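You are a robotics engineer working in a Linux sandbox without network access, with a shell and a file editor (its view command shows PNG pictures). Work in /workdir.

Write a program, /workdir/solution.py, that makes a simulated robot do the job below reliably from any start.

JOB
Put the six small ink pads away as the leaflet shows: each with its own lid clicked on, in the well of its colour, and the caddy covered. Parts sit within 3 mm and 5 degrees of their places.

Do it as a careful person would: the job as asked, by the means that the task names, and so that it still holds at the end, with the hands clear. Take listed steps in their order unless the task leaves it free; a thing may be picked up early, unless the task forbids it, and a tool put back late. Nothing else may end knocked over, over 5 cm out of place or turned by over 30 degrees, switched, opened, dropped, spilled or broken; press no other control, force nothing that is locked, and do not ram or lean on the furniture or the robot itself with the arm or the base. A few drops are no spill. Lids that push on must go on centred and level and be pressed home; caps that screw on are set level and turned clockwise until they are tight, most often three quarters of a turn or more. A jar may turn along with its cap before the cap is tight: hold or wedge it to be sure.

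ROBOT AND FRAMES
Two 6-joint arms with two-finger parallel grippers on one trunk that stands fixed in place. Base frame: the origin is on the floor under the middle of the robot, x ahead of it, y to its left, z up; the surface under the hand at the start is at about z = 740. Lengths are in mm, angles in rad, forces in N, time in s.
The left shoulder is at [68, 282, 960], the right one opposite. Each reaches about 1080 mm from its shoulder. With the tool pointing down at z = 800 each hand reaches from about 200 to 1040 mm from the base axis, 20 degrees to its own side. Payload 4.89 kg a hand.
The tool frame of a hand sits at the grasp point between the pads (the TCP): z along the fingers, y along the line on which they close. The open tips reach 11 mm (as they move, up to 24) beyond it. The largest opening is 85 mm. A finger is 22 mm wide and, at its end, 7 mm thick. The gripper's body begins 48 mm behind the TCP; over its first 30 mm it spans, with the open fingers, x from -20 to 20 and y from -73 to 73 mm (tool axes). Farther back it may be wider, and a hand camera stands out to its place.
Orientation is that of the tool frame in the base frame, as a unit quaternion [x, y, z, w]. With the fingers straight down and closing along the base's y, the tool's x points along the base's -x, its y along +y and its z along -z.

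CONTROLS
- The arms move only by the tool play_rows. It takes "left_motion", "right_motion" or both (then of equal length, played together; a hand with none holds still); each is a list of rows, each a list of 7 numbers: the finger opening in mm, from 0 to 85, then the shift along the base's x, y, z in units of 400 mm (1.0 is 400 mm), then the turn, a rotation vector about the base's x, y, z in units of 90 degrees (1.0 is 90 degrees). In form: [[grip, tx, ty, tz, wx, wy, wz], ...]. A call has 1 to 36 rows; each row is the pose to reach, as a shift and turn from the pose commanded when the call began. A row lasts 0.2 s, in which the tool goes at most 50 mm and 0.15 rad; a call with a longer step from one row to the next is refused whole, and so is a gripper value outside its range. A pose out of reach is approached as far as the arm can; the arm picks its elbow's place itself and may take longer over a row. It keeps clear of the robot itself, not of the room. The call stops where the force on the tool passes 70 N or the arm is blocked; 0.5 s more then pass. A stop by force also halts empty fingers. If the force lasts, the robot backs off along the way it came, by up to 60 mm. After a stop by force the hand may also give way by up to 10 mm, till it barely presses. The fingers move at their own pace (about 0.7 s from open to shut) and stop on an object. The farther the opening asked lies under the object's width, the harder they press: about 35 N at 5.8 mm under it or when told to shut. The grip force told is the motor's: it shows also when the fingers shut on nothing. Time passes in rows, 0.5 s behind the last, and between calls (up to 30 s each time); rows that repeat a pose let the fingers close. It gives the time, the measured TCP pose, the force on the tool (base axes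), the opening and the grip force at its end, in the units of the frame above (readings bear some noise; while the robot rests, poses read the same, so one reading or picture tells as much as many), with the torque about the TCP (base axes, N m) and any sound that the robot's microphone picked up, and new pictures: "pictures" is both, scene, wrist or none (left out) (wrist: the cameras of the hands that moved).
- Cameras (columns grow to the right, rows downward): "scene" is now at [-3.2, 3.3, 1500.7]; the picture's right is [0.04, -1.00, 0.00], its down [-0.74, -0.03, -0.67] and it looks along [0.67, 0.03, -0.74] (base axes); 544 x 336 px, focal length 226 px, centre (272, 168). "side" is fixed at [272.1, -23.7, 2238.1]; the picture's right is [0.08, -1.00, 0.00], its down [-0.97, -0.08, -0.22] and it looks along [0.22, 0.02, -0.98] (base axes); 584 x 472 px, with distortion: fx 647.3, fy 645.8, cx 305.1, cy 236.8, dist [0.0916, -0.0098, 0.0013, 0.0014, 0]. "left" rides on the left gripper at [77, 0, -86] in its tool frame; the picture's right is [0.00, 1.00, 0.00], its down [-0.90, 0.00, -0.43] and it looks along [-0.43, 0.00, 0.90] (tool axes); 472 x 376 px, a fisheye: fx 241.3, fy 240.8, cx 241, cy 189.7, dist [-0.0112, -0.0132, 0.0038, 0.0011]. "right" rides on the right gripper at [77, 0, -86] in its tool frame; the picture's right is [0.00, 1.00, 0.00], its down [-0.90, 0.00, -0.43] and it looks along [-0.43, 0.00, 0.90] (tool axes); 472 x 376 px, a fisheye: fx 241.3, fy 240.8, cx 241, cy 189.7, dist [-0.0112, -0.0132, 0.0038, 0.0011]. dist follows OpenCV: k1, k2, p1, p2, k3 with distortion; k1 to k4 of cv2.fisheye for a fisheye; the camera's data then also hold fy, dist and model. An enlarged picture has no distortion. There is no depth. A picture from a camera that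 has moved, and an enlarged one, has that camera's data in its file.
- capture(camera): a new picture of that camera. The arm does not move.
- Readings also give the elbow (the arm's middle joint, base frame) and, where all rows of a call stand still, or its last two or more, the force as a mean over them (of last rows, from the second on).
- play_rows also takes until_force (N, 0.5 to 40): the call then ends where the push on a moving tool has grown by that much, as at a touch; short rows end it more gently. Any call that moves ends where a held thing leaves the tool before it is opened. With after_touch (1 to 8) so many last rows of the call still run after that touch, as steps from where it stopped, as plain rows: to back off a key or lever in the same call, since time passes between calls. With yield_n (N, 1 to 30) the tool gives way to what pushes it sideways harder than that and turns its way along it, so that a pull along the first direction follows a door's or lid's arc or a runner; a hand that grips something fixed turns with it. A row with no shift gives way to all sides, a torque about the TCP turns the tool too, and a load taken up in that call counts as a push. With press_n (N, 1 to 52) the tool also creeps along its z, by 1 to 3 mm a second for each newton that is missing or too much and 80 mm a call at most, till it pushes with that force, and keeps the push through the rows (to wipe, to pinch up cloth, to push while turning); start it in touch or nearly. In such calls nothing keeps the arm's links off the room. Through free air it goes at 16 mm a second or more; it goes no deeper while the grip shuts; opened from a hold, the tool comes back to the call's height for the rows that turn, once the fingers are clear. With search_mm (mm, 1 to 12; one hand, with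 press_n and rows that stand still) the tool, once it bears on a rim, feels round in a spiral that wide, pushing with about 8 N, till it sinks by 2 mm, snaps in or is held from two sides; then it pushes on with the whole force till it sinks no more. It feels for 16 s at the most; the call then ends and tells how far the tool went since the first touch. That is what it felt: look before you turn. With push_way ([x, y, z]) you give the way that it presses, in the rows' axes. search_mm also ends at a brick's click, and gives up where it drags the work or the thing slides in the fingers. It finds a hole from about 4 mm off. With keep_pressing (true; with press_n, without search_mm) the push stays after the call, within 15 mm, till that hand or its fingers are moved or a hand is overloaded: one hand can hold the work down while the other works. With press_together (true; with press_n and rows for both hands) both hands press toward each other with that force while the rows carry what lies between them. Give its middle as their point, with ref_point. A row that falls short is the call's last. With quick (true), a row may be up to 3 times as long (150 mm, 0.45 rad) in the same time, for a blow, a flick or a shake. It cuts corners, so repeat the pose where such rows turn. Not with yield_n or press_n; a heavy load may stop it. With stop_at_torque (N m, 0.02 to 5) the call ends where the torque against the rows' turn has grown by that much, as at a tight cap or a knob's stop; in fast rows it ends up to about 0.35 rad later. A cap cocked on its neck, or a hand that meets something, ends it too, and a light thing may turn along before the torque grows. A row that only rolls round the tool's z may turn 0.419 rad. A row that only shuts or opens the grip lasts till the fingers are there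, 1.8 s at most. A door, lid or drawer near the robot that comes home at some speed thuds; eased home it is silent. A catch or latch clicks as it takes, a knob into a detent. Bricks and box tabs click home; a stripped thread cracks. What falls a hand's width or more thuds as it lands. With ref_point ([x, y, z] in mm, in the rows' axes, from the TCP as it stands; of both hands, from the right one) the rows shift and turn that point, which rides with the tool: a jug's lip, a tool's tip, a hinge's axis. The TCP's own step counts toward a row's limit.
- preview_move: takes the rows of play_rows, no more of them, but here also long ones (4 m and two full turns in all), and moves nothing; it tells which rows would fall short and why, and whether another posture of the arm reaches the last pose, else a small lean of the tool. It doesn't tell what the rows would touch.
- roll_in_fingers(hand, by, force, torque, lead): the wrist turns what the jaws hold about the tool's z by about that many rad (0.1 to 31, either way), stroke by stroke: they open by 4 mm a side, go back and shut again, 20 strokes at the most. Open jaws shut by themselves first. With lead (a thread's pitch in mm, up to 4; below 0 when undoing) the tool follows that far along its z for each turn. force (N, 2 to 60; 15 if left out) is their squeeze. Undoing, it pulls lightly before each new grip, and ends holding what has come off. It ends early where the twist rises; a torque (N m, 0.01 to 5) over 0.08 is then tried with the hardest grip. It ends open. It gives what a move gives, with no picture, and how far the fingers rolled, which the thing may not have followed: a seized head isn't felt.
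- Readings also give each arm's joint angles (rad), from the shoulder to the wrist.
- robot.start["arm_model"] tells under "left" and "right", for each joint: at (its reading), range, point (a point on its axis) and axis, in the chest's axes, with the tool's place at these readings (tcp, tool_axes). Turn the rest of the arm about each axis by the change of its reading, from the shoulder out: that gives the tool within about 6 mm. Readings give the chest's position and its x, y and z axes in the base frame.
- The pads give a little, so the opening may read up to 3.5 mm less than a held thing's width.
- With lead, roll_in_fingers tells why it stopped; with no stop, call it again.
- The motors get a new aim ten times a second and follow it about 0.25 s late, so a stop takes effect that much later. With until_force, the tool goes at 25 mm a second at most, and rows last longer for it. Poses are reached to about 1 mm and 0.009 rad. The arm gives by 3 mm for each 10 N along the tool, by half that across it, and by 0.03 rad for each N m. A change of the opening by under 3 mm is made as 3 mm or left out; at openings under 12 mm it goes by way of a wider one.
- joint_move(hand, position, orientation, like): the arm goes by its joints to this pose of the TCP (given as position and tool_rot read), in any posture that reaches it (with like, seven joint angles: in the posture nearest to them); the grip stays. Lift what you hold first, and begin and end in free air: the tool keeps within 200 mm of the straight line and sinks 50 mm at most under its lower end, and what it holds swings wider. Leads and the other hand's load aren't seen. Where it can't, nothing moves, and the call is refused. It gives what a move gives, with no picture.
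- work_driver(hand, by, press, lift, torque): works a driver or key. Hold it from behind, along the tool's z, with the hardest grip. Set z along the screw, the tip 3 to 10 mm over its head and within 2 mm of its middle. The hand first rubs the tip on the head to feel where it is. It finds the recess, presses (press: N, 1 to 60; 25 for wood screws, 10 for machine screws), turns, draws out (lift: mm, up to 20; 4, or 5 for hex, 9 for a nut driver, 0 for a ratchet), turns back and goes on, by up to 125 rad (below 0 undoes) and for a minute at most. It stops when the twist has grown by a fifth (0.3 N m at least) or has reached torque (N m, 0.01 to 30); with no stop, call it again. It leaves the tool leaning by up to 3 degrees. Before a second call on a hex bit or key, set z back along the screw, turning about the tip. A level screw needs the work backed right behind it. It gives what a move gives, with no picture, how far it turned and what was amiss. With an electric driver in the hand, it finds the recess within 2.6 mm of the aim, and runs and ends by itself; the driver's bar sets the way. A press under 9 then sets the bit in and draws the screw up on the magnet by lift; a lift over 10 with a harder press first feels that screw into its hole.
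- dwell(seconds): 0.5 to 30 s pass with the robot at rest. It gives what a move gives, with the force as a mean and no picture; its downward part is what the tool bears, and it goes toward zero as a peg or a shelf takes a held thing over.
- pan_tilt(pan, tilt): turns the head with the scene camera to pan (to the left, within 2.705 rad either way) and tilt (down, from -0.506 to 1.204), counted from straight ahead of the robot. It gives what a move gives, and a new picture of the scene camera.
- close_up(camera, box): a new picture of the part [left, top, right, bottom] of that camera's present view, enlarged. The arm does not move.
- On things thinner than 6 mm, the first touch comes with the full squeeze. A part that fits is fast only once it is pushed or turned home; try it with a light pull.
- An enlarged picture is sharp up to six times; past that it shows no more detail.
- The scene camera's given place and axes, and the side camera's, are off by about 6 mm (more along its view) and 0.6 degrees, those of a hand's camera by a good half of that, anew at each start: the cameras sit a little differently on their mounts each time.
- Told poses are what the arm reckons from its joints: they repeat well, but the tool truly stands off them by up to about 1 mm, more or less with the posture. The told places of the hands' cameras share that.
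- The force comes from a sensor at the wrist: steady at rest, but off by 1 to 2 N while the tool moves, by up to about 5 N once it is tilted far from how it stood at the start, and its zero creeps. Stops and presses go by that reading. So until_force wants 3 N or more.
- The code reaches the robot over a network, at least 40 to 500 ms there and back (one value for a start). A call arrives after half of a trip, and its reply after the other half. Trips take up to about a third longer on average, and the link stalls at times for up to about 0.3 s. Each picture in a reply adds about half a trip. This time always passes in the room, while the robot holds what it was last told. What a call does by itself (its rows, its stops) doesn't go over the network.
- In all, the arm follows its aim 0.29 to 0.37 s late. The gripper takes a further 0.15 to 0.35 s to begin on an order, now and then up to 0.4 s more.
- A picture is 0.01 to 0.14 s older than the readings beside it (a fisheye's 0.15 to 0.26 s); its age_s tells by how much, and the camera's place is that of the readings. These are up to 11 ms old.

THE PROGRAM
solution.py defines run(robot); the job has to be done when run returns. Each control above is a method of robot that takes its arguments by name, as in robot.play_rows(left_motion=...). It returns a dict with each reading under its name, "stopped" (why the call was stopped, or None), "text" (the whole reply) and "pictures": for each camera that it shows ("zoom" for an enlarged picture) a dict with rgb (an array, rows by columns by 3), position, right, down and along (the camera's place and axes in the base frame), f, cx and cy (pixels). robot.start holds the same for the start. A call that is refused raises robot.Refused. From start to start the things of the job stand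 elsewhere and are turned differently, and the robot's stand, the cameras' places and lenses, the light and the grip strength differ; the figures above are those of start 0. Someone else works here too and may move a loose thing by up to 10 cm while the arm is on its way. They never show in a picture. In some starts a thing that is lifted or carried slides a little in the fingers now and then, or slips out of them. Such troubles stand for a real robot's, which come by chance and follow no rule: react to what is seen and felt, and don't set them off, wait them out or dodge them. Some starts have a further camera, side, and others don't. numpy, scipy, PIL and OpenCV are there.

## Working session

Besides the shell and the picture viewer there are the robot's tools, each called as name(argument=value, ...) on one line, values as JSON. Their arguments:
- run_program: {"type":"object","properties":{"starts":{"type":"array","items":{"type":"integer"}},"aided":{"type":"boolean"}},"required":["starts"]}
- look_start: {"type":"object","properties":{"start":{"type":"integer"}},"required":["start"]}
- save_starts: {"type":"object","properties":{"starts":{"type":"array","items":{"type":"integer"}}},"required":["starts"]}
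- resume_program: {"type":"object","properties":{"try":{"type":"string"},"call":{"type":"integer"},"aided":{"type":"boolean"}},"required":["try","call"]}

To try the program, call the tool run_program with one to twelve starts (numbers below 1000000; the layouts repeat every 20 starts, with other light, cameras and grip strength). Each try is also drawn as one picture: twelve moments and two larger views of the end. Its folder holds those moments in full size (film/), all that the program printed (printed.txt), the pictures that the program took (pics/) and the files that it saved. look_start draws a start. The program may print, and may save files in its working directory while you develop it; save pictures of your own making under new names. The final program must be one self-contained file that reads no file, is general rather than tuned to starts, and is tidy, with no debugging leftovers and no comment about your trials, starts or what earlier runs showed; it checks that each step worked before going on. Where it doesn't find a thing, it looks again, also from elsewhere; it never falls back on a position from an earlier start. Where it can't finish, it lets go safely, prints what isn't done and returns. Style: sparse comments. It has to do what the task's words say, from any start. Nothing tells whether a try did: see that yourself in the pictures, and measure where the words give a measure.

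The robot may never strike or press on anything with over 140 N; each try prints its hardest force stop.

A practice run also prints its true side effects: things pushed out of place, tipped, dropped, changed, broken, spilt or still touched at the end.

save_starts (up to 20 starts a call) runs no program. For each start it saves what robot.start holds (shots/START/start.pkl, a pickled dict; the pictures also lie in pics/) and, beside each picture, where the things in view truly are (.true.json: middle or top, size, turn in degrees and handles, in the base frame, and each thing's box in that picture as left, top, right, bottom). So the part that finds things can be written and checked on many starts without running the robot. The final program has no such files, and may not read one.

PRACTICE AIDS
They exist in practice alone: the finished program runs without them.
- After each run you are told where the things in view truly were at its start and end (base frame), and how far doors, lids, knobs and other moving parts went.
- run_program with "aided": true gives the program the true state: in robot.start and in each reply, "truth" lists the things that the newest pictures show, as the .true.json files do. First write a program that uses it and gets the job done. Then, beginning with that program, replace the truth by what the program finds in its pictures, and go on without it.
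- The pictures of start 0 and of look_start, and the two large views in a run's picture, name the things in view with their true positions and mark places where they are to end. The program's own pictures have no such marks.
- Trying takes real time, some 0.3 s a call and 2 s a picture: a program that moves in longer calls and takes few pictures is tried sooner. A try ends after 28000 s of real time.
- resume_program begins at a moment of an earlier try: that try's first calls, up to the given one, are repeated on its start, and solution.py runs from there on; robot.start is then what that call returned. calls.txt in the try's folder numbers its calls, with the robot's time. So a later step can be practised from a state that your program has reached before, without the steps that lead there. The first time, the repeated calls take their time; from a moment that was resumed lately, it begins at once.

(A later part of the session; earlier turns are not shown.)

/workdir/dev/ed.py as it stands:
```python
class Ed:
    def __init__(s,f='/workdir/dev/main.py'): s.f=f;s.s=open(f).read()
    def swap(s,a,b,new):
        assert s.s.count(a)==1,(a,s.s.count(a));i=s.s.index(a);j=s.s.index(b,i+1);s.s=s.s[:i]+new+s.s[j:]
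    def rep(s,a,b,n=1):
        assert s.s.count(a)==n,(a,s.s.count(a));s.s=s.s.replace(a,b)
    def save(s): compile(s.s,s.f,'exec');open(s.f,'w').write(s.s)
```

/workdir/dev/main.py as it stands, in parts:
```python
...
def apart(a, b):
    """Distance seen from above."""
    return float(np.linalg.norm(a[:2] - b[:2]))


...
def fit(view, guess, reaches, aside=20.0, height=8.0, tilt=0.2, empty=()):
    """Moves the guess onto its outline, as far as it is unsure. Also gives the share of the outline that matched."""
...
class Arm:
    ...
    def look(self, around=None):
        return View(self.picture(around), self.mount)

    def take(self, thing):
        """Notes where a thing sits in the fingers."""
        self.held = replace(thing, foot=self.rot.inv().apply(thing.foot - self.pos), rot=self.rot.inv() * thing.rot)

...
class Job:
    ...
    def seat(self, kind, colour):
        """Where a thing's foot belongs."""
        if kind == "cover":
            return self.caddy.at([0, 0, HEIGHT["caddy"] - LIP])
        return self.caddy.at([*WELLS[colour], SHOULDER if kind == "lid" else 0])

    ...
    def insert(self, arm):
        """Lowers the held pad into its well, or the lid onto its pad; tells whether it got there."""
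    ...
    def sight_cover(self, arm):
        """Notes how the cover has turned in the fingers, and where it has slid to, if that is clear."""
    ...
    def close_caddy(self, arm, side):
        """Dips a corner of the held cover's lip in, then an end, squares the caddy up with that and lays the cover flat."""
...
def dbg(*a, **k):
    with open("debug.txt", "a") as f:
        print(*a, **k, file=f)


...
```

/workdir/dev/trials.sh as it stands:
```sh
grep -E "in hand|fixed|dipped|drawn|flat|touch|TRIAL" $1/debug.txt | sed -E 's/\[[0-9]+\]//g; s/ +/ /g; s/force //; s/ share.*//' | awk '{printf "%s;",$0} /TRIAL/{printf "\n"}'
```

```bash
cd /workdir && bash dev/trials.sh runs/018_start7; grep caddy runs/018_start7/debug.txt | sed 's/.*->//'
```

```text
 in hand [-1.32 0.8 0.07] rot [-0.5 -0.2 0. ]; fixed [-0.24 0.05 -0.08] rot [-0.2 -0.1 -0.1]; dipped True -0.3 [-0.5 0.9 -1.4]; drawn [ 3.1 -0.2 0. ]; drawn [-1.2 -4.5 0.9]; flat [-1.9 -4.1 0.4]; touch [0.57 6.36 0.12] True [-0.4 -2.1 -0.9];TRIAL 0 side 1 err [-1. -0.8 0.5] ok True;
 in hand [-0.58 0.62 0.07] rot [-0.3 -0.2 0.1]; fixed [-0.19 0.06 0.01] rot [-0. -0.2 0.3]; dipped True 0.1 [-0.4 0.4 -1.2]; drawn [ 2.3 1.3 -0.3]; drawn [-0.6 4.4 -0.3]; flat [-0.6 3.5 0.8]; touch [-0.16 -5.43 0.41] True [-0.5 1.3 1.3];TRIAL 1 side -1 err [-1.6 0.4 0.4] ok True;
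 in hand [-0.59 0.61 0.01] rot [-0.6 -0.1 -0.1]; fixed [-0.28 0.06 -0.04] rot [-0.3 -0.2 0.1]; dipped True 0.3 [-0.9 0.7 -1.3]; drawn [ 2.2 0.2 -0.1]; drawn [ 0.5 -3.1 -0.5]; flat [-1.2 -3.2 -0.3]; touch [0.29 6.47 0.46] True [-1.3 -3. 1.1];TRIAL 2 side 1 err [-1.2 -1.8 -0.4] ok True;
 in hand [-0.94 1.54 -0. ] rot [-1. -0.1 0.1]; fixed [-0.1 0.11 -0.09] rot [-0.4 -0. -0.1]; dipped True 0.3 [-0.3 0.5 -0.5]; drawn [1.9 1.4 0.1]; drawn [-0.9 5.3 0.7]; flat [-0.5 1.2 -0.8]; touch [ 0.06 -5.69 0.32] True [-0.6 0.4 0.4];TRIAL 3 side -1 err [ 0.6 0.2 -0.6] ok True;
 in hand [-0.83 1.24 0.1 ] rot [-0.6 -0.1 -0.1]; fixed [0.05 0.09 0.03] rot [-0.1 0.1 -0.2]; dipped True 0.2 [-0.7 0.7 -1.5]; drawn [ 2.4 -1.6 -0.5]; drawn [-2.2 -4.2 0.6]; flat [-1.4 -3.8 0.2]; touch [0.17 6.23 0.43] True [-1. -1.8 -1.6];TRIAL 4 side 1 err [-0.3 0.7 -0.1] ok True;
 in hand [-0.74 1.05 0.45] rot [-0.7 -0.1 0. ]; fixed [0.02 0.07 0.23] rot [-0.3 0. -0. ]; dipped True 0.2 [-0.6 -0.1 -0.9]; drawn [2.7 1.9 0. ]; drawn [-1. 5.6 0.8]; flat [-0.7 2.3 -0.1]; touch [-0.22 -5.35 0.63] True [-0.8 1.6 1.1];TRIAL 5 side -1 err [0.5 1.9 0.3] ok True;
 in hand [-0.3 1.53 -0.15] rot [-1. -0.1 -0. ]; fixed [-0.13 0.14 -0.14] rot [-0.3 -0.1 0.2]; dipped True 0.1 [-0.9 0.8 -1.4]; drawn [ 0.5 1.6 -0.5]; drawn [-0.2 -3.8 -0.1]; flat [-2. -3. -0.8]; touch [0.56 6.39 0.46] True [-1.5 -2.2 -1.4];TRIAL 6 side 1 err [-0.4 -1.3 -0.2] ok True;
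 in hand [-0.73 1.35 -2.94] rot [-2. -0.4 -0.2]; dipped True 0.8 [0. 0.4 1.6]; drawn [0.7 1.3 0.5]; drawn [-0.8 4.9 0.4]; flat [-0.3 3. 0.3]; touch [-0.18 -6.5 0.75] True [-1. 0.9 0.6];TRIAL 7 side -1 err [0. 1.6 0.4] ok True;
 in hand [-0.96 1.6 0.18] rot [-0.9 -0.2 0. ]; fixed [-0.05 0.13 0.06] rot [-0.2 -0. 0. ]; dipped True 0.3 [-0.6 0.7 -1. ]; drawn [ 1.6 -0.5 -0.3]; drawn [-1.8 -4.1 0.1]; flat [-0.4 -0.5 -0.7]; touch [0.37 5.72 0.36] True [-0.3 0.1 1.2];TRIAL 8 side 1 err [-0.7 1.7 -0. ] ok True;
 in hand [-2. 2.62 -3.32] rot [-1.5 -0.3 -0.2]; dipped True 1.1 [0.1 1.6 1.4]; drawn [1. 2.2 0.7]; drawn [-1.9 3.9 0.3]; flat [0.3 3.1 0. ]; touch [-0.15 -6.44 0.21] True [-0.3 1.7 1.4];TRIAL 9 side -1 err [ 0.8 -1.6 -0.6] ok True;
 in hand [-0.46 1.44 0.2 ] rot [-0.9 -0.1 -0.1]; fixed [-0.2 0.13 0.07] rot [-0.3 -0.2 0.1]; dipped True -0.5 [-0.6 0.7 -1. ]; drawn [ 2.3 -0.1 -0.1]; drawn [-1.1 -4.3 0.7]; flat [-0.3 -0.5 -1.2]; touch [-0.34 5.65 0.16] True [-0.2 0.8 0.9];TRIAL 10 side 1 err [-1.2 1.5 0.3] ok True;
 in hand [-0.25 2.5 0.03] rot [-1.2 -0.2 -0.1]; fixed [-0.15 0.21 -0.06] rot [-0.1 -0.3 0. ]; dipped True -0.1 [-0.4 0.4 -0.6]; drawn [ 0.3 0.7 -0.8]; drawn [-1.2 5.2 0. ]; flat [-0.4 4.3 0.4]; touch [ 0.35 -6.14 0.44] True [-1.6 3.4 1.1];TRIAL 11 side -1 err [ 1.4 0.6 -0.1] ok True;
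 in hand [-0.83 1.72 -0.11] rot [-0.7 -0.1 -0.1]; fixed [ 0.06 0.14 -0.12] rot [ 0.1 -0. -0.1]; dipped True 0.1 [-1. 1.1 0.1]; drawn [2.4 1. 0.3]; drawn [-0.9 -3.8 0.6]; flat [-1.6 -3. 1.7]; touch [0.28 6.09 0.38] True [-0.7 0.1 -1. ];TRIAL 12 side 1 err [0.1 0.4 0.6] ok True;
 in hand [-2.24 4.48 -4.39] rot [ 3.8 -0.9 -5. ]; dipped True 1.1 [0.4 1.5 2. ]; drawn [0.6 1.3 1.4]; drawn [-1.5 5.5 1.1]; flat [-1.5 5.1 1.2]; touch [ 0.63 -5.87 0.52] True [0. 2.6 0.1];TRIAL 13 side -1 err [-0.2 1.6 0.2] ok True;
 [719.9  48.8 754.3] -0.28 share 1.00
 [719.1  53.1 754.5] 0.10 share 1.00
 [716.7  48.  754.5] 0.36 share 1.00
 [715.5  50.4 754.6] -0.15 share 1.00
 [715.3  44.2 754.4] -0.46 share 1.00
 [714.8  49.5 754.5] -0.56 share 1.00
 [714.3  46.2 754.3] -0.57 share 1.00
 [713.8  49.8 754.5] -0.67 share 1.00
 [712.9  42.2 754.3] -0.03 share 1.00
 [712.   47.8 754.4] -0.06 share 1.00
 [712.7  35.8 754.5] -0.24 share 1.00
 [711.5  41.1 754.4] -0.20 share 1.00
 [712.8  34.9 754.2] -0.47 share 1.00
 [712.5  40.4 754.3] -0.10 share 1.00
```

```bash
cd /workdir && cp dev/main.py solution.py && cp dev/main.py dev/main_v3.py && grep -n "def close_caddy" -A 12 solution.py | head -20
```

```text
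1137:    def close_caddy(self, arm, side):
1138-        """Dips a corner of the held cover's lip in, then an end, squares the caddy up with that and lays the cover flat."""
1139-        foot = self.seat(*COVER)
1140-        pos, rot = self.use(arm).pose_for(foot, self.covering_yaw(arm.load(), arm.yaw))
1141-        arm.travel(pos + rot.apply([25, 0, 0]) + 40 * UP, rot, self.safe + 10)
1142-        self.sight_cover(arm)
1143-        pos, rot = arm.pose_for(foot, self.covering_yaw(arm.load(), arm.yaw))
1144-        signs = np.array([-1, side]) * (1 if abs(self.caddy.yaw) < 90 else -1)
1145-
1146-        def outward(xy):
1147-            return self.caddy.rot.apply([*(signs * xy), 0])
1148-
1149-        def pose(shift, slope, height=1.2):
```

run_program(starts=[10,18,0,9,11,12], aided=true)

```text
start 10: the program ran to its end; ended at 437 s after 306 calls; force stops 0; side effects: none; picture: runs/019_start10/film.png
truly, at the start (base frame, mm): ink caddy middle [877.0, 16.0, 768.0], turned -91.0 degrees; small ink pad middle [923.0, 303.0, 759.0], turned -180.0 degrees; small ink pad middle [920.0, 224.0, 759.0], turned -113.0 degrees; small ink pad middle [777.0, 280.0, 759.0], turned 130.0 degrees; small ink pad middle [840.0, 169.0, 759.0], turned 123.0 degrees; small ink pad middle [843.0, 380.0, 759.0], turned 154.0 degrees; small ink pad middle [675.0, 273.0, 759.0], turned 57.0 degrees; caddy cover middle [910.0, -316.0, 764.0], turned 164.0 degrees; small ink lid middle [666.0, -188.0, 754.0], turned -125.0 degrees; small ink lid middle [551.0, 5.0, 746.0], turned 60.0 degrees; small ink lid middle [589.0, -118.0, 746.0], turned -28.0 degrees; small ink lid middle [576.0, 119.0, 746.0], turned -39.0 degrees; small ink lid middle [731.0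, -354.0, 754.0], turned -70.0 degrees; small ink lid middle [733.0, -176.0, 754.0], turned 117.0 degrees
truly, at the end (base frame, mm): ink caddy middle [877.0, 22.0, 768.0], turned -91.0 degrees; small ink pad middle [910.0, 85.0, 765.0], turned -179.0 degrees; small ink pad middle [909.0, 21.0, 765.0], turned -113.0 degrees; small ink pad middle [910.0, -42.0, 765.0], turned 91.0 degrees; small ink pad middle [844.0, 87.0, 765.0], turned -177.0 degrees; small ink pad middle [844.0, 23.0, 765.0], turned 154.0 degrees; small ink pad middle [843.0, -42.0, 765.0], turned 57.0 degrees; caddy cover middle [878.0, 23.0, 799.0], turned 89.0 degrees; small ink lid middle [910.0, 85.0, 775.0], turned -125.0 degrees; small ink lid middle [909.0, 21.0, 775.0], turned 75.0 degrees; small ink lid middle [910.0, -42.0, 775.0], turned -27.0 degrees; small ink lid middle [844.0, 87.0, 775.0], turned -39.0 degrees; small ink lid middle [844.0, 23.0, 775.0], turned -69.0 degrees; small ink lid middle [843.0, -42.0, 775.0], turned 117.0 degrees; folded teal t-shirt middle [745.0, -582.0, 771.0], turned -89.0 degrees; folded teal t-shirt middle [748.0, -578.0, 750.0], turned -91.0 degrees
All pads are put away and the caddy is covered.

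start 18: the program ran to its end; ended at 633 s after 336 calls; force stops 0; side effects: none; picture: runs/019_start18/film.png
truly, at the start (base frame, mm): ink caddy middle [811.0, -74.0, 768.0], turned 94.0 degrees; small ink pad middle [712.0, 232.0, 759.0], turned -27.0 degrees; small ink pad middle [730.0, 145.0, 759.0], turned 57.0 degrees; small ink pad middle [884.0, 359.0, 759.0], turned -17.0 degrees; small ink pad middle [864.0, 166.0, 759.0], turned 81.0 degrees; small ink pad middle [804.0, 325.0, 759.0], turned -62.0 degrees; small ink pad middle [630.0, 56.0, 759.0], turned -93.0 degrees; caddy cover middle [850.0, -406.0, 764.0], turned -2.0 degrees; small ink lid middle [633.0, -218.0, 754.0], turned 147.0 degrees; small ink lid middle [615.0, 137.0, 754.0], turned -13.0 degrees; small ink lid middle [647.0, -74.0, 754.0], turned -65.0 degrees; small ink lid middle [544.0, 88.0, 746.0], turned -140.0 degrees; small ink lid middle [620.0, -369.0, 754.0], turned 169.0 degrees; small ink lid middle [465.0, -202.0, 746.0], turned -109.0 degrees; brown project board middle [760.0, -50.0, 744.0], turned -90.0 degrees; folded teal t-shirt middle [695.0, -632.0, 771.0], turned -89.0 degrees
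truly, at the end (base frame, mm): ink caddy middle [811.0, -70.0, 768.0], turned 93.0 degrees; small ink pad middle [782.0, -135.0, 765.0], turned -21.0 degrees; small ink pad middle [778.0, -71.0, 765.0], turned 49.0 degrees; small ink pad middle [773.0, -7.0, 765.0], turned -11.0 degrees; small ink pad middle [847.0, -131.0, 765.0], turned 46.0 degrees; small ink pad middle [843.0, -68.0, 765.0], turned -71.0 degrees; small ink pad middle [840.0, -5.0, 765.0], turned -88.0 degrees; caddy cover middle [812.0, -69.0, 799.0], turned -87.0 degrees; small ink lid middle [782.0, -135.0, 775.0], turned 156.0 degrees; small ink lid middle [778.0, -71.0, 775.0], turned -14.0 degrees; small ink lid middle [773.0, -7.0, 775.0], turned -65.0 degrees; small ink lid middle [847.0, -131.0, 775.0], turned -134.0 degrees; small ink lid middle [843.0, -68.0, 775.0], turned 177.0 degrees; small ink lid middle [840.0, -5.0, 775.0], turned -121.0 degrees; folded teal t-shirt middle [695.0, -632.0, 771.0], turned -89.0 degrees; folded teal t-shirt middle [698.0, -628.0, 750.0], turned -91.0 degrees
the blue lid slipped out of the fingers
All pads are put away and the caddy is covered.

start 0: the program ran to its end; ended at 511 s after 334 calls; force stops 0; side effects: none; picture: runs/019_start0/film.png
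truly, at the start (base frame, mm): ink caddy middle [820.0, -50.0, 768.0], turned -90.0 degrees; small ink pad middle [805.0, 342.0, 759.0], turned -120.0 degrees; small ink pad middle [797.0, 121.0, 759.0], turned -155.0 degrees; small ink pad middle [874.0, 376.0, 759.0], turned 149.0 degrees; small ink pad middle [867.0, 103.0, 759.0], turned -71.0 degrees; small ink pad middle [778.0, 216.0, 759.0], turned 7.0 degrees; small ink pad middle [538.0, 56.0, 751.0], turned 30.0 degrees; caddy cover middle [818.0, -315.0, 764.0], turned 89.0 degrees; small ink lid middle [651.0, 15.0, 754.0], turned -43.0 degrees; small ink lid middle [466.0, 142.0, 746.0], turned -11.0 degrees; small ink lid middle [567.0, -232.0, 746.0], turned -39.0 degrees; small ink lid middle [646.0, -345.0, 754.0], turned 163.0 degrees; small ink lid middle [701.0, -229.0, 754.0], turned 1.0 degrees; small ink lid middle [581.0, -154.0, 752.0], turned -164.0 degrees; brown project board middle [760.0, -50.0, 744.0], turned -90.0 degrees
truly, at the end (base frame, mm): ink caddy middle [820.0, -46.0, 768.0], turned -90.0 degrees; small ink pad middle [854.0, 18.0, 765.0], turned -120.0 degrees; small ink pad middle [852.0, -46.0, 765.0], turned -156.0 degrees; small ink pad middle [852.0, -110.0, 765.0], turned 109.0 degrees; small ink pad middle [787.0, 19.0, 765.0], turned -22.0 degrees; small ink pad middle [786.0, -45.0, 765.0], turned 7.0 degrees; small ink pad middle [786.0, -109.0, 765.0], turned 28.0 degrees; caddy cover middle [820.0, -45.0, 799.0], turned 90.0 degrees; small ink lid middle [854.0, 18.0, 775.0], turned -46.0 degrees; small ink lid middle [852.0, -46.0, 775.0], turned -11.0 degrees; small ink lid middle [852.0, -110.0, 775.0], turned -40.0 degrees; small ink lid middle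 [787.0, 19.0, 775.0], turned 160.0 degrees; small ink lid middle [786.0, -45.0, 775.0], turned 1.0 degrees; small ink lid middle [786.0, -109.0, 775.0], turned -165.0 degrees; folded teal t-shirt middle [695.0, -632.0, 771.0], turned -89.0 degrees; folded teal t-shirt middle [698.0, -628.0, 750.0], turned -91.0 degrees
All pads are put away and the caddy is covered.

start 9: the program ran to its end; ended at 681 s after 366 calls; force stops 0; side effects: none; picture: runs/019_start9/film.png
truly, at the start (base frame, mm): ink caddy middle [770.0, 0.0, 768.0], turned -90.0 degrees; small ink pad middle [746.0, 357.0, 759.0], turned -23.0 degrees; small ink pad middle [755.0, 164.0, 759.0], turned 129.0 degrees; small ink pad middle [820.0, 415.0, 759.0], turned 114.0 degrees; small ink pad middle [841.0, 226.0, 759.0], turned 97.0 degrees; small ink pad middle [695.0, 261.0, 759.0], turned 52.0 degrees; small ink pad middle [646.0, 415.0, 759.0], turned -55.0 degrees; caddy cover middle [780.0, -275.0, 764.0], turned -90.0 degrees; small ink lid middle [621.0, -167.0, 754.0], turned -131.0 degrees; small ink lid middle [548.0, -120.0, 754.0], turned 100.0 degrees; small ink lid middle [529.0, -341.0, 751.0], turned 144.0 degrees; small ink lid middle [478.0, 29.0, 746.0], turned 15.0 degrees; small ink lid middle [633.0, -356.0, 754.0], turned 134.0 degrees; small ink lid middle [627.0, 68.0, 754.0], turned 38.0 degrees; brown project board middle [710.0, 0.0, 744.0], turned -90.0 degrees
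truly, at the end (base frame, mm): ink caddy middle [770.0, -10.0, 768.0], turned -90.0 degrees; small ink pad middle [804.0, 55.0, 765.0], turned -24.0 degrees; small ink pad middle [803.0, -10.0, 765.0], turned 158.0 degrees; small ink pad middle [804.0, -74.0, 765.0], turned 115.0 degrees; small ink pad middle [736.0, 54.0, 765.0], turned 98.0 degrees; small ink pad middle [737.0, -9.0, 765.0], turned 51.0 degrees; small ink pad middle [738.0, -74.0, 765.0], turned -56.0 degrees; caddy cover middle [771.0, -10.0, 799.0], turned -90.0 degrees; small ink lid middle [804.0, 55.0, 775.0], turned -129.0 degrees; small ink lid middle [803.0, -10.0, 775.0], turned 101.0 degrees; small ink lid middle [804.0, -74.0, 775.0], turned 147.0 degrees; small ink lid middle [736.0, 54.0, 775.0], turned 15.0 degrees; small ink lid middle [737.0, -9.0, 775.0], turned 132.0 degrees; small ink lid middle [738.0, -74.0, 775.0], turned 39.0 degrees; folded teal t-shirt middle [645.0, -582.0, 771.0], turned -89.0 degrees; folded teal t-shirt middle [648.0, -578.0, 750.0], turned -91.0 degrees
the red lid slipped out of the fingers
All pads are put away and the caddy is covered.

start 11: the program ran to its end; ended at 454 s after 301 calls; force stops 0; side effects: none; picture: runs/019_start11/film.png
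truly, at the start (base frame, mm): ink caddy middle [770.0, 100.0, 768.0], turned -90.0 degrees; small ink pad middle [838.0, 334.0, 759.0], turned -141.0 degrees; small ink pad middle [737.0, 279.0, 759.0], turned -173.0 degrees; small ink pad middle [666.0, 510.0, 759.0], turned 177.0 degrees; small ink pad middle [805.0, 258.0, 759.0], turned -173.0 degrees; small ink pad middle [755.0, 415.0, 759.0], turned 12.0 degrees; small ink pad middle [472.0, 381.0, 751.0], turned -19.0 degrees; caddy cover middle [780.0, -175.0, 764.0], turned -90.0 degrees; small ink lid middle [612.0, -62.0, 754.0], turned 22.0 degrees; small ink lid middle [572.0, 226.0, 754.0], turned 5.0 degrees; small ink lid middle [606.0, 7.0, 754.0], turned 18.0 degrees; small ink lid middle [567.0, 159.0, 754.0], turned 172.0 degrees; small ink lid middle [559.0, -214.0, 754.0], turned 123.0 degrees; small ink lid middle [541.0, -51.0, 754.0], turned 102.0 degrees; brown project board middle [710.0, 100.0, 744.0], turned -90.0 degrees
truly, at the end (base frame, mm): ink caddy middle [769.0, 105.0, 768.0], turned -90.0 degrees; small ink pad middle [802.0, 169.0, 765.0], turned -140.0 degrees; small ink pad middle [801.0, 105.0, 765.0], turned -172.0 degrees; small ink pad middle [802.0, 41.0, 765.0], turned 177.0 degrees; small ink pad middle [737.0, 169.0, 765.0], turned -135.0 degrees; small ink pad middle [737.0, 105.0, 765.0], turned 10.0 degrees; small ink pad middle [737.0, 42.0, 765.0], turned -18.0 degrees; caddy cover middle [769.0, 106.0, 799.0], turned -90.0 degrees; small ink lid middle [802.0, 169.0, 775.0], turned 22.0 degrees; small ink lid middle [801.0, 105.0, 775.0], turned 5.0 degrees; small ink lid middle [802.0, 41.0, 775.0], turned 24.0 degrees; small ink lid middle [737.0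, 169.0, 775.0], turned 173.0 degrees; small ink lid middle [737.0, 105.0, 775.0], turned 123.0 degrees; small ink lid middle [737.0, 42.0, 775.0], turned 102.0 degrees; folded teal t-shirt middle [645.0, -482.0, 771.0], turned -89.0 degrees; folded teal t-shirt middle [648.0, -478.0, 750.0], turned -91.0 degrees
All pads are put away and the caddy is covered.

start 12: the program ran to its end; ended at 444 s after 289 calls; force stops 0; side effects: none; picture: runs/019_start12/film.png
truly, at the start (base frame, mm): ink caddy middle [870.0, 50.0, 768.0], turned -90.0 degrees; small ink pad middle [857.0, 363.0, 759.0], turned 26.0 degrees; small ink pad middle [801.0, 233.0, 759.0], turned 179.0 degrees; small ink pad middle [764.0, 315.0, 759.0], turned -119.0 degrees; small ink pad middle [912.0, 205.0, 759.0], turned -4.0 degrees; small ink pad middle [937.0, 391.0, 759.0], turned -163.0 degrees; small ink pad middle [587.0, 334.0, 751.0], turned 57.0 degrees; caddy cover middle [880.0, -225.0, 764.0], turned -90.0 degrees; small ink lid middle [750.0, -126.0, 754.0], turned 34.0 degrees; small ink lid middle [678.0, 102.0, 754.0], turned -173.0 degrees; small ink lid middle [649.0, -84.0, 754.0], turned 2.0 degrees; small ink lid middle [747.0, -9.0, 754.0], turned 178.0 degrees; small ink lid middle [630.0, -204.0, 751.0], turned 48.0 degrees; small ink lid middle [635.0, 185.0, 753.0], turned -44.0 degrees; brown project board middle [810.0, 50.0, 744.0], turned -90.0 degrees; folded teal t-shirt middle [745.0, -532.0, 771.0], turned -89.0 degrees
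truly, at the end (base frame, mm): ink caddy middle [870.0, 55.0, 768.0], turned -90.0 degrees; small ink pad middle [902.0, 119.0, 765.0], turned 26.0 degrees; small ink pad middle [903.0, 54.0, 765.0], turned 179.0 degrees; small ink pad middle [902.0, -9.0, 765.0], turned -119.0 degrees; small ink pad middle [837.0, 118.0, 765.0], turned 47.0 degrees; small ink pad middle [838.0, 55.0, 765.0], turned -163.0 degrees; small ink pad middle [837.0, -9.0, 765.0], turned 59.0 degrees; caddy cover middle [870.0, 56.0, 799.0], turned -90.0 degrees; small ink lid middle [902.0, 119.0, 775.0], turned 34.0 degrees; small ink lid middle [903.0, 54.0, 775.0], turned -173.0 degrees; small ink lid middle [902.0, -9.0, 775.0], turned 1.0 degrees; small ink lid middle [837.0, 118.0, 775.0], turned 178.0 degrees; small ink lid middle [838.0, 55.0, 775.0], turned 47.0 degrees; small ink lid middle [837.0, -9.0, 775.0], turned -42.0 degrees; folded teal t-shirt middle [745.0, -532.0, 771.0], turned -89.0 degrees; folded teal t-shirt middle [748.0, -528.0, 750.0], turned -91.0 degrees
All pads are put away and the caddy is covered.
```

```bash
cd /workdir && bash dev/brief.sh runs/019*
```

```text
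== runs/019_start0
ready: [#0 caddy [821.3 -48.3 754. ] 0.6 -> [825.3 -50.1 747.6] -0.05 share 0.91] lz754.1/0.89 rz754./0.90.........c1.0....mmmmmmmmmmmmm | pP: s T0.6l s | bP: s T1.0l s | gP: s T0.6l s | yP: s T0.0l-40 s | oP: s shut30.4 | oP: [#44 no orange pad]. s T0.6l s | rP: s T0.4l s | pL: s17 T2.9l T2.7l T2.6l T3.1l T3.1l T3.0l T2.2l P20T s | bL: s T2.5l P17T s | gL: s T1.9r P22F s P22T s | yL: s T1.8r P14T s | oL: s T1.5r P13T s | rL: s T1.8r P21F s P26T s | C: [#76 caddy [819. -49.9 754.1] -0.4 -> [819.6 -49.9 754. ] -0.12 share 0.98] [#78 saw cover at [ 818. -315.4 747.2] tilt 0.2 yaw -1.07 share 1.00 likeness 1.00] [#79 in hand [ 0.38 1.52 -0.4 ] rot [-0.7 -0.1 -0. ] share 1.00] [fixed [ 0.28 0.11 -0.27] rot [-0.1 -0.1 0.1] share 1.00] [dipped True -0.7 force [ 0.7 -0.2 -1.1]] [drawn force [ 2.1 -0.8 -0.7]] [drawn force [ 0.6 -4.5 -0.3]] [flat force [-0.2 -3.7 0.3]] [touch [ 0.37 5.14 -0.26] True force [ 1.2 -0.9 0.2]] [#80 saw cover at [819.9 -44.9 782.2] tilt 0.3 yaw -0.44 share 1.00 likeness 1.00] [cover off [ 0. -0.4 -0.7] tilt 0.0]
All pads are put away and the caddy is covered.
== runs/019_start10
ready: [#0 caddy [872.9 21.3 754. ] -0.6 -> [875.9 20.4 751.1] -0.77 share 0.93] lz755./0.89 rz755.2/0.92......c.3.c.2c.4c1.0.....mmmmmmmmmmmm | pP: s T0.1l s | bP: s T-0.2l s | gP: s T-0.1l s | yP: s T0.1l-40 s | oP:..... s T-0.4l s | rP: s T-0.3l s | pL: s T2.2l P21T s | bL: s T2.1r P21T s | gL: s T1.9r P21T s | yL: s T1.7r P27F s P30T s | oL: s T1.6r15 P21T s | rL: s T1.6l P13T s | C: [#78 caddy [876.7 15.7 755.1] -0.9 -> [877.6 15.9 754.5] -0.93 share 1.00] [#80 saw cover at [ 911.1 -315.9 748.5] tilt 0.2 yaw 73.95 share 1.00 likeness 1.00] [#81 in hand [-0.15 0.37 -0.09] rot [-0.4 -0.2 -0. ] share 0.78] [fixed [-0.09 0.03 -0.06] rot [-0.3 -0.2 -0. ] share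 0.83] [dipped True -0.4 force [-0.5 0.2 -1.1]] [drawn force [ 1.2 0.1 -0.5]] [drawn force [ 1.4 -5.4 -0.3]] [flat force [-1.7 -3.5 -0.2]] [touch [ 0.42 7.12 -0.06] True force [-1.9 -2.3 -0.6]] [#82 saw cover at [878.9 23.1 783.4] tilt 0.2 yaw -1.01 share 1.00 likeness 1.00] [cover off [ 0.9 0.2 -0.6] tilt 0.0]
All pads are put away and the caddy is covered.
== runs/019_start11
ready: [#0 caddy [773.2 101.9 754. ] -0.8 -> [775.8 101.6 747. ] -0.30 share 0.93] lz753.4/0.90 rz753.5/0.89........c1.0......mmmmmmmmmmmmm | pP: s T0.5l s | bP: s T1.0l s | gP: s T1.2l s | yP: s T1.0l s | oP: s T1.0l s | rP: s T0.3l s | pL: s T2.5l P25T s | bL: s T2.5l P16T s | gL: s T1.7l P22F s P25T s | yL: s T1.5l P24F s P28T s | oL: s T1.4l P19T s | rL: s T1.6l P18T s | C: [#70 caddy [770. 99.4 753.4] 0.0 -> [770.1 99.2 753.3] -0.28 share 0.98] [#72 saw cover at [ 780.2 -175.2 746.8] tilt 0.2 yaw -0.31 share 1.00 likeness 1.00] [#73 in hand [ 0.52 0.66 -0.7 ] rot [-0.1 0.2 -0.1] share 0.91] [fixed [ 0.28 0.06 -0.41] rot [0.2 0.2 0. ] share 0.88] [dipped True 0.1 force [ 1. -0.2 -1.8]] [drawn force [ 2.5 -0.8 -0.8]] [drawn force [-0.9 -4.7 -0.5]] [flat force [ 1. -3. -0.3]] [touch [-0.34 5.95 -0.2 ] True force [ 0.8 -3.1 0.2]] [#74 saw cover at [769.5 105.3 781.5] tilt 0.3 yaw -0.52 share 1.00 likeness 1.00] [cover off [-0.2 0.1 -0.8] tilt 0.0]
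All pads are put away and the caddy is covered.
== runs/019_start12
ready: [#0 caddy [868.8 52.9 754. ] 0.2 -> [872.7 52.6 749.8] -0.21 share 0.95] lz754./0.89 rz753.9/0.91..........c.3c.5c.0.c1.0.mmmmmmmmmmmm | pP: [#31 no purple pad]. s T0.5l s | bP: s T0.1l s | gP:..... s T0.0l s | yP: s T0.3l s | oP: s T-0.1l s | rP: s T0.1l s | pL: s20 T1.8l P19T s | bL: s16 T2.5l P14T s | gL: s T1.5l P19T s | yL: s T1.5l P22T s | oL: s T1.6l P20T s | rL: s T1.9l P17T s | C: [#76 caddy [869.2 49.2 753.9] -0.1 -> [869.8 49.7 753.9] 0.04 share 0.99] [#78 saw cover at [ 879.9 -225. 747. ] tilt 0.2 yaw -0.05 share 1.00 likeness 1.00] [#79 in hand [ 0.32 2.43 -0.34] rot [-1.1 0.1 0. ] share 0.90] [fixed [ 0.2 0.19 -0.25] rot [-0. 0. 0.1] share 0.83] [dipped True 0.4 force [ 0.2 -1.5 -1.5]] [drawn force [ 3.3 -1.5 -0.8]] [drawn force [ 0.1 -6.4 -0.6]] [flat force [ 0.3 -5.2 0.5]] [touch [-0.15 6.09 -0.15] True force [ 0.8 -1.9 0.5]] [#80 saw cover at [870. 55.9 781.9] tilt 0.3 yaw 0.07 share 1.00 likeness 1.00] [cover off [ 0.5 0.2 -0.9] tilt 0.0]
All pads are put away and the caddy is covered.
== runs/019_start18
ready: [#0 caddy [813. -75.1 754. ] -176.3 -> [811.7 -73.9 756.2] -176.46 share 0.91] lz754.2/0.90 rz755.1/0.91.........c.6..............mmmmmmmmmmmmm | pP: s T0.1l5 s | bP: s T0.2l s | gP: s T-0.1l-35 s | yP: s T-1.3l5 s | oP: s T-0.9l s | rP: s T-0.5l5 s | pL: s T1.8l P21F s P27T s | bL: s [dropped near [ 706. -254. 845.] opening 29.9]. | bL: s T1.9r P18T s | gL: s T1.9r5 P20T s | yL: s T1.6r P12T s | oL: s T1.2r P22F s P29T s | rL: s T1.6r5 P19F s P23T s | C: [#82 caddy [812.2 -73.9 754.7] -177.2 -> [811.6 -73.9 754.9] -176.71 share 1.00] [#84 saw cover at [ 851.3 -405.7 748. ] tilt 0.4 yaw -92.44 share 1.00 likeness 1.00] [#85 in hand [-0.27 0.54 -0.27] rot [-0.5 -0. 0. ] share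 0.96] [fixed [-0.17 0.03 -0.15] rot [-0.2 -0. 0.1] share 0.95] [dipped True 0.0 force [-0.1 -0.2 -2. ]] [drawn force [ 2.3 -1.4 -1.3]] [drawn force [-0.3 -4.8 -0.4]] [flat force [-1.4 -2.1 -1.3]] [touch [0.02 5.88 0.45] True force [-1.7 -3.1 0.5]] [#86 saw cover at [812.4 -68.9 783.3] tilt 0.5 yaw -176.88 share 1.00 likeness 0.97] [cover off [ 0.8 -0.5 -0.3] tilt 0.0]
the blue lid slipped out of the fingers
All pads are put away and the caddy is covered.
== runs/019_start9
ready: [#0 caddy [767.1 -0. 754. ] -0.4 -> [766.8 -0.1 753.7] -0.24 share 0.94] lz753.9/0.89 rz753.5/0.91........c1.0......mmmmmmmmmmmmm | pP: s T4.9l T0.8l s | bP: s T1.0l s | gP: s T0.5l s | yP: s T0.6l s | oP: s T0.9l s | rP: s T0.8l s | pL: s T1.9l P23F s P28T s | bL: s T1.3r P22T s | gL: s T1.5r P19T s | yL: s16 T2.0r P19F s P28T s | oL: s slid4/3.2 T0.9r P17T s | rL: s [dropped near [ 620. -167. 829.] opening 29.6]. | rL: s T1.8r P27T s | C: [#74 caddy [769.7 -0.7 753.7] 0.5 -> [770.3 -0.7 753.4] 0.13 share 0.98] [#76 saw cover at [ 780.4 -274.9 746.7] tilt 0.4 yaw -0.06 share 1.00 likeness 1.00] [#77 in hand [ 0.61 3.3 -0.48] rot [-1.6 0. 0.1] share 0.89] [dipped True 0.1 force [ 0.9 0.7 -1.6]] [drawn force [ 2.1 -0.1 -1.7]] [drawn force [ 0. -0.6 -1.7]] [flat force [ 0.8 -0.1 -0.6]] [touch [0.23 5.89 1.86] True force [1. 0.1 0.4]] [#78 caddy [770.1 -0.5 753.7] 0.4 -> [770.3 -0.5 754. ] -0.00 share 1.00] [#79 in hand [-0.02 -2.31 -0.11] rot [ 0.7 -0.2 -0.2] share 0.91] [fixed [-0.01 -0.18 -0.01] rot [-0.3 -0.2 -0.3] share 0.89] [dipped True 0.7 force [0.5 1.9 0.5]] [drawn force [1.6 2.3 0.2]] [drawn force [ 0.8 5.7 -0.3]] [flat force [ 1.4 3.7 -0.5]] [touch [-0.09 -6.15 -0.43] True force [ 0.9 4.2 -0.2]] [#80 saw cover at [770.5 -11.6 781.6] tilt 0.3 yaw 0.08 share 1.00 likeness 1.00] [cover off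 [ 0.5 -5.1 -1.1] tilt 0.0] | C: [#81 saw cover at [770.8 -10.8 781.8] tilt 0.4 yaw 0.04 share 1.00 likeness 1.00] [#82 in hand [-0.48 1.69 0.3 ] rot [-1. 0. -0.] share 0.92] [fixed [-0.25 0.12 0.18] rot [-0.3 0. -0. ] share 0.92] [dipped True 0.3 force [ 0.7 0.6 -1.4]] [drawn force [ 3.8 -1.7 -0.9]] [drawn force [ 0.2 -4.8 0. ]] [flat force [ 1.9 -1.7 2.8]] [touch [-0.12 7.38 2.73] True force [ 0.4 -1.5 1.6]] [#83 caddy [770.6 -3.5 753.7] 0.3 -> [771. -3.5 753.9] -0.06 share 1.00] [#84 in hand [ 0.01 0.92 -0.25] rot [ 0.5 -0.3 0.1] share 0.96] [fixed [-0.02 0.08 -0.16] rot [ 0.9 -0.4 0.2] share 0.97] [dipped True -0.3 force [ 1.2 1.1 -0.8]] [drawn force [ 2.2 1. -1.3]] [drawn force [0.5 5.4 0.3]] [flat force [ 0.6 4.4 -0.4]] [touch [ 0.32 -6.24 -0.66] True force [ 1.3 3.5 -2.4]] [#85 saw cover at [771.6 -10.9 781.6] tilt 0.3 yaw 0.17 share 1.00 likeness 1.00] [cover off [ 0.3 -1.3 -1.1] tilt 0.0]
the red lid slipped out of the fingers
All pads are put away and the caddy is covered.
```

```bash
cd /workdir && python - <<'P'
import re,glob,numpy as np
out={'pad':[], 'lid':[]}
for R in sorted(glob.glob('runs/01[3459]*')):
    kind=None;seq=[]
    for l in open(R+'/debug.txt'):
        l=re.sub(r'\s+',' ',re.sub(r'\[\d+\]','',l)).strip()
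        if m:=re.match(r'^(\w*) ?(pad|lid|cover)$',l):
            if kind in out and seq: out[kind].append((R[5:],seq))
            kind=m[2];seq=[]
        elif m:=re.match(r'touch \[(.*?)\] for \[(.*?)\]',l): seq.append((float(m[1].split()[2]),[round(float(x),1) for x in m[1].split()[:2]]))
for k,v in out.items():
    first=np.array([s[-1][0] for r,s in v]);print(k,len(v),'final',np.percentile(first,[0,5,50,95,100]))
    for r,s in v:
        if len(s)>1: print('  ',r,s)
P
sed -n '/^purple lid/,/^blue lid/p' runs/019_start0/debug.txt
```

```text
purple lid
   [54]   saw purple lid at [ 583.4 -153.8  745.7] tilt 16.9 hue 271
   shut 40.0
   [55]   in hand [0.62 0.76 0.7 ] tilt 0.9 -> [-0.01  0.6   1.14]
   target off [ 1.1  -0.14 -0.72]
   touch [ 0.09 -0.27  2.94] for [0. 0.] yaw 0 left True
   touch [-0.01 -0.27  2.74] for [-0.5   0.25] yaw 0 left True
   touch [-0.71  0.42  2.64] for [-0.75  0.25] yaw 0 left True
   [56]   in hand [ 0.54  0.27 -0.14] tilt 1.2 -> [-0.37  0.13  0.47]
   target off [-0.54  0.32 -0.66]
   touch [ 0.76 -0.2   3.15] for [1.   0.25] yaw 0 left True
   touch [0.76 0.4  3.15] for [0.5  0.75] yaw 0 left True
   touch [-1.24 -0.07  2.95] for [-1.25 -0.25] yaw 0 left True
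   [57]   in hand [ 0.81 -0.03 -1.03] tilt 0.8 -> [ 0.83 -0.22 -1.03]
   target off [-1.12 -0.   -0.72]
   touch [0.41 0.58 2.18] for [0. 1.] yaw 0 left True
   pressed [ 0.1  0.7 19.9] sank -3.6 snapped True
   [58]   saw purple lid at [ 786.7 -113.3  768.9] tilt 0.3 hue 267
blue lidTraceback (most recent call last):
  File "<stdin>", line 5, in <module>
FileNotFoundError: [Errno 2] No such file or directory: 'runs/013_start0/debug.txt'
```

```bash
cd /workdir && cat > dev/touch2.py <<'P'
import re,glob,sys,os,numpy as np
out={'pad':[], 'lid':[]}
for R in sorted(sum((glob.glob(a) for a in sys.argv[1:]),[])):
    if not os.path.exists(R+'/debug.txt'): continue
    kind=None;seq=[]
    for l in open(R+'/debug.txt'):
        l=re.sub(r'\s+',' ',re.sub(r'\[\d+\]','',l)).strip()
        if m:=re.match(r'^(\w*) ?(pad|lid|cover)$',l):
            if kind in out and seq: out[kind].append((R[5:],seq))
            kind=m[2];seq=[]
        elif m:=re.match(r'touch \[(.*?)\] for \[(.*?)\]',l): seq.append((float(m[1].split()[2]),[round(float(x),1) for x in m[1].split()[:2]]))
for k,v in out.items():
    first=np.array([s[-1][0] for r,s in v]);print(k,len(v),'final',np.percentile(first,[0,5,50,95,100]))
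    for r,s in v:
        if len(s)>1: print('  ',r,s)
P
python dev/touch2.py 'runs/01[459]*'
```

```text
pad 109 final [-2.52  -1.162  0.05   1.216  1.89 ]
   015_start5 [(4.96, [-0.0, 0.4]), (0.56, [0.6, -0.2])]
   019_start9 [(4.87, [0.3, -0.3]), (0.77, [-0.7, -0.6])]
lid 99 final [0.05  0.464 1.59  2.452 2.59 ]
   014_start3 [(2.55, [0.2, -0.3]), (2.53, [-0.6, -0.2]), (2.34, [0.9, -0.3]), (2.84, [0.2, 0.2]), (2.53, [-0.9, 0.3]), (2.63, [1.0, 0.2]), (2.58, [0.0, 1.1]), (2.48, [-1.9, -0.1]), (2.58, [-0.6, -0.7]), (4.57, [1.7, -0.1]), (3.07, [0.9, -0.7]), (2.77, [1.1, 0.5]), (2.13, [-0.8, 1.3])]
   015_start10 [(2.94, [0.1, -0.3]), (2.84, [-0.5, -0.0]), (2.84, [0.6, 0.3]), (4.49, [0.7, 0.3]), (2.68, [-1.3, -0.2]), (2.88, [0.8, -0.3]), (2.03, [-0.7, 0.6])]
   015_start10 [(2.89, [-0.2, -0.2]), (2.89, [-0.3, 0.6]), (2.99, [-1.5, -0.2]), (2.59, [1.1, -0.1])]
   015_start5 [(2.61, [0.3, -0.0]), (2.51, [-0.5, -0.4])]
   015_start5 [(5.94, [-0.3, -0.0]), (5.94, [1.2, -0.3]), (5.74, [-0.8, -0.6]), (1.39, [0.4, 0.2])]
   019_start0 [(2.94, [0.1, -0.3]), (2.74, [-0.0, -0.3]), (2.64, [-0.7, 0.4]), (3.15, [0.8, -0.2]), (3.15, [0.8, 0.4]), (2.95, [-1.2, -0.1]), (2.18, [0.4, 0.6])]
```

```bash
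cd /workdir && cat > /tmp/e.py <<'E'
import sys; sys.path.insert(0,'dev')
from ed import Ed
e=Ed()
e.rep('''if off[2] < (3.3 if kind == "pad" else 2.6):''','''if off[2] < 3.3:''')
e.swap('''    def sight_cover(self, arm):''','''    def close_caddy(self, arm, side):''','''    def sight_cover(self, arm):
        """Notes how the cover has turned in the fingers, and where it has slid to along them, if that is clear."""
        view, load, across = arm.look(), arm.load(), arm.rot.apply([0, 1, 0])
        seen, share = fit(view, load, (12, 6, 3, 1.5, 1), height=2, tilt=0.05)
        dbg(f"   in hand {(seen.foot - load.foot).round(2)} rot {(seen.rot * load.rot.inv()).as_rotvec(degrees=True).round(1)} share {share:.2f}")
        slide = seen.foot - load.foot
        slide -= across * (slide @ across)
        guess = replace(seen, foot=load.foot + slide * (np.linalg.norm(slide) > 2.5))
        seen, share = fit(view, guess, (3, 1.5, 1), aside=0.1, height=0.1, tilt=0.05)
        dbg(f"   fixed {(seen.foot - load.foot).round(2)} rot {(seen.rot * load.rot.inv()).as_rotvec(degrees=True).round(1)} share {share:.2f}")
        if share > 0.5:
            arm.take(seen)

''')
e.rep('''        return apart(thing.foot, seat) < 4 and abs(thing.foot[2] - seat[2]) < 2.5 and thing.tilt < 4
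''','''        aside, above, tilt = (4, 2.5, 4) if thing.is_round else (8, 1.5, 1.2)
        return apart(thing.foot, seat) < aside and -2.5 < thing.foot[2] - seat[2] < above and thing.tilt < tilt
''')
e.save()
E
python /tmp/e.py && cp dev/main.py solution.py && grep -h "cover off" runs/01[459]*/debug.txt | awk '{$1=$1};1' | tr '\n' ';'; grep -h -B1 "cover off" runs/01[459]*/debug.txt | grep -o "tilt [0-9.]* yaw" | tr '\n' ';'
```

```text
[95] cover off [ 0.5 -0.1 -0.2] tilt 0.0;[103] cover off [ 0.1 -1.6 -0.1] tilt 1.2;[77] cover off [-0.6 0.3 -0. ] tilt 0.0;[87] cover off [ 0. -0.8 -0. ] tilt 0.0;[73] cover off [-0.4 -1.1 -0.5] tilt 0.0;cover off [ 0.4 -1.7 -1.4] tilt 0.0;cover off [-0.1 -2. -0.1] tilt 0.0;cover off [ 0.4 -4.8 0.1] tilt 0.0;cover off [ 0.9 -1.2 -0.2] tilt 0.0;cover off [ 0.6 -0.3 -0.8] tilt 0.0;cover off [ 0. -0.4 -0.7] tilt 0.0;cover off [ 0.9 0.2 -0.6] tilt 0.0;cover off [-0.2 0.1 -0.8] tilt 0.0;cover off [ 0.5 0.2 -0.9] tilt 0.0;cover off [ 0.8 -0.5 -0.3] tilt 0.0;cover off [ 0.5 -5.1 -1.1] tilt 0.0;cover off [ 0.3 -1.3 -1.1] tilt 0.0;tilt 0.4 yaw;tilt 0.4 yaw;tilt 0.4 yaw;tilt 0.4 yaw;tilt 0.6 yaw;tilt 0.3 yaw;tilt 0.2 yaw;tilt 0.3 yaw;tilt 0.3 yaw;tilt 0.5 yaw;tilt 0.3 yaw;tilt 0.3 yaw;
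```

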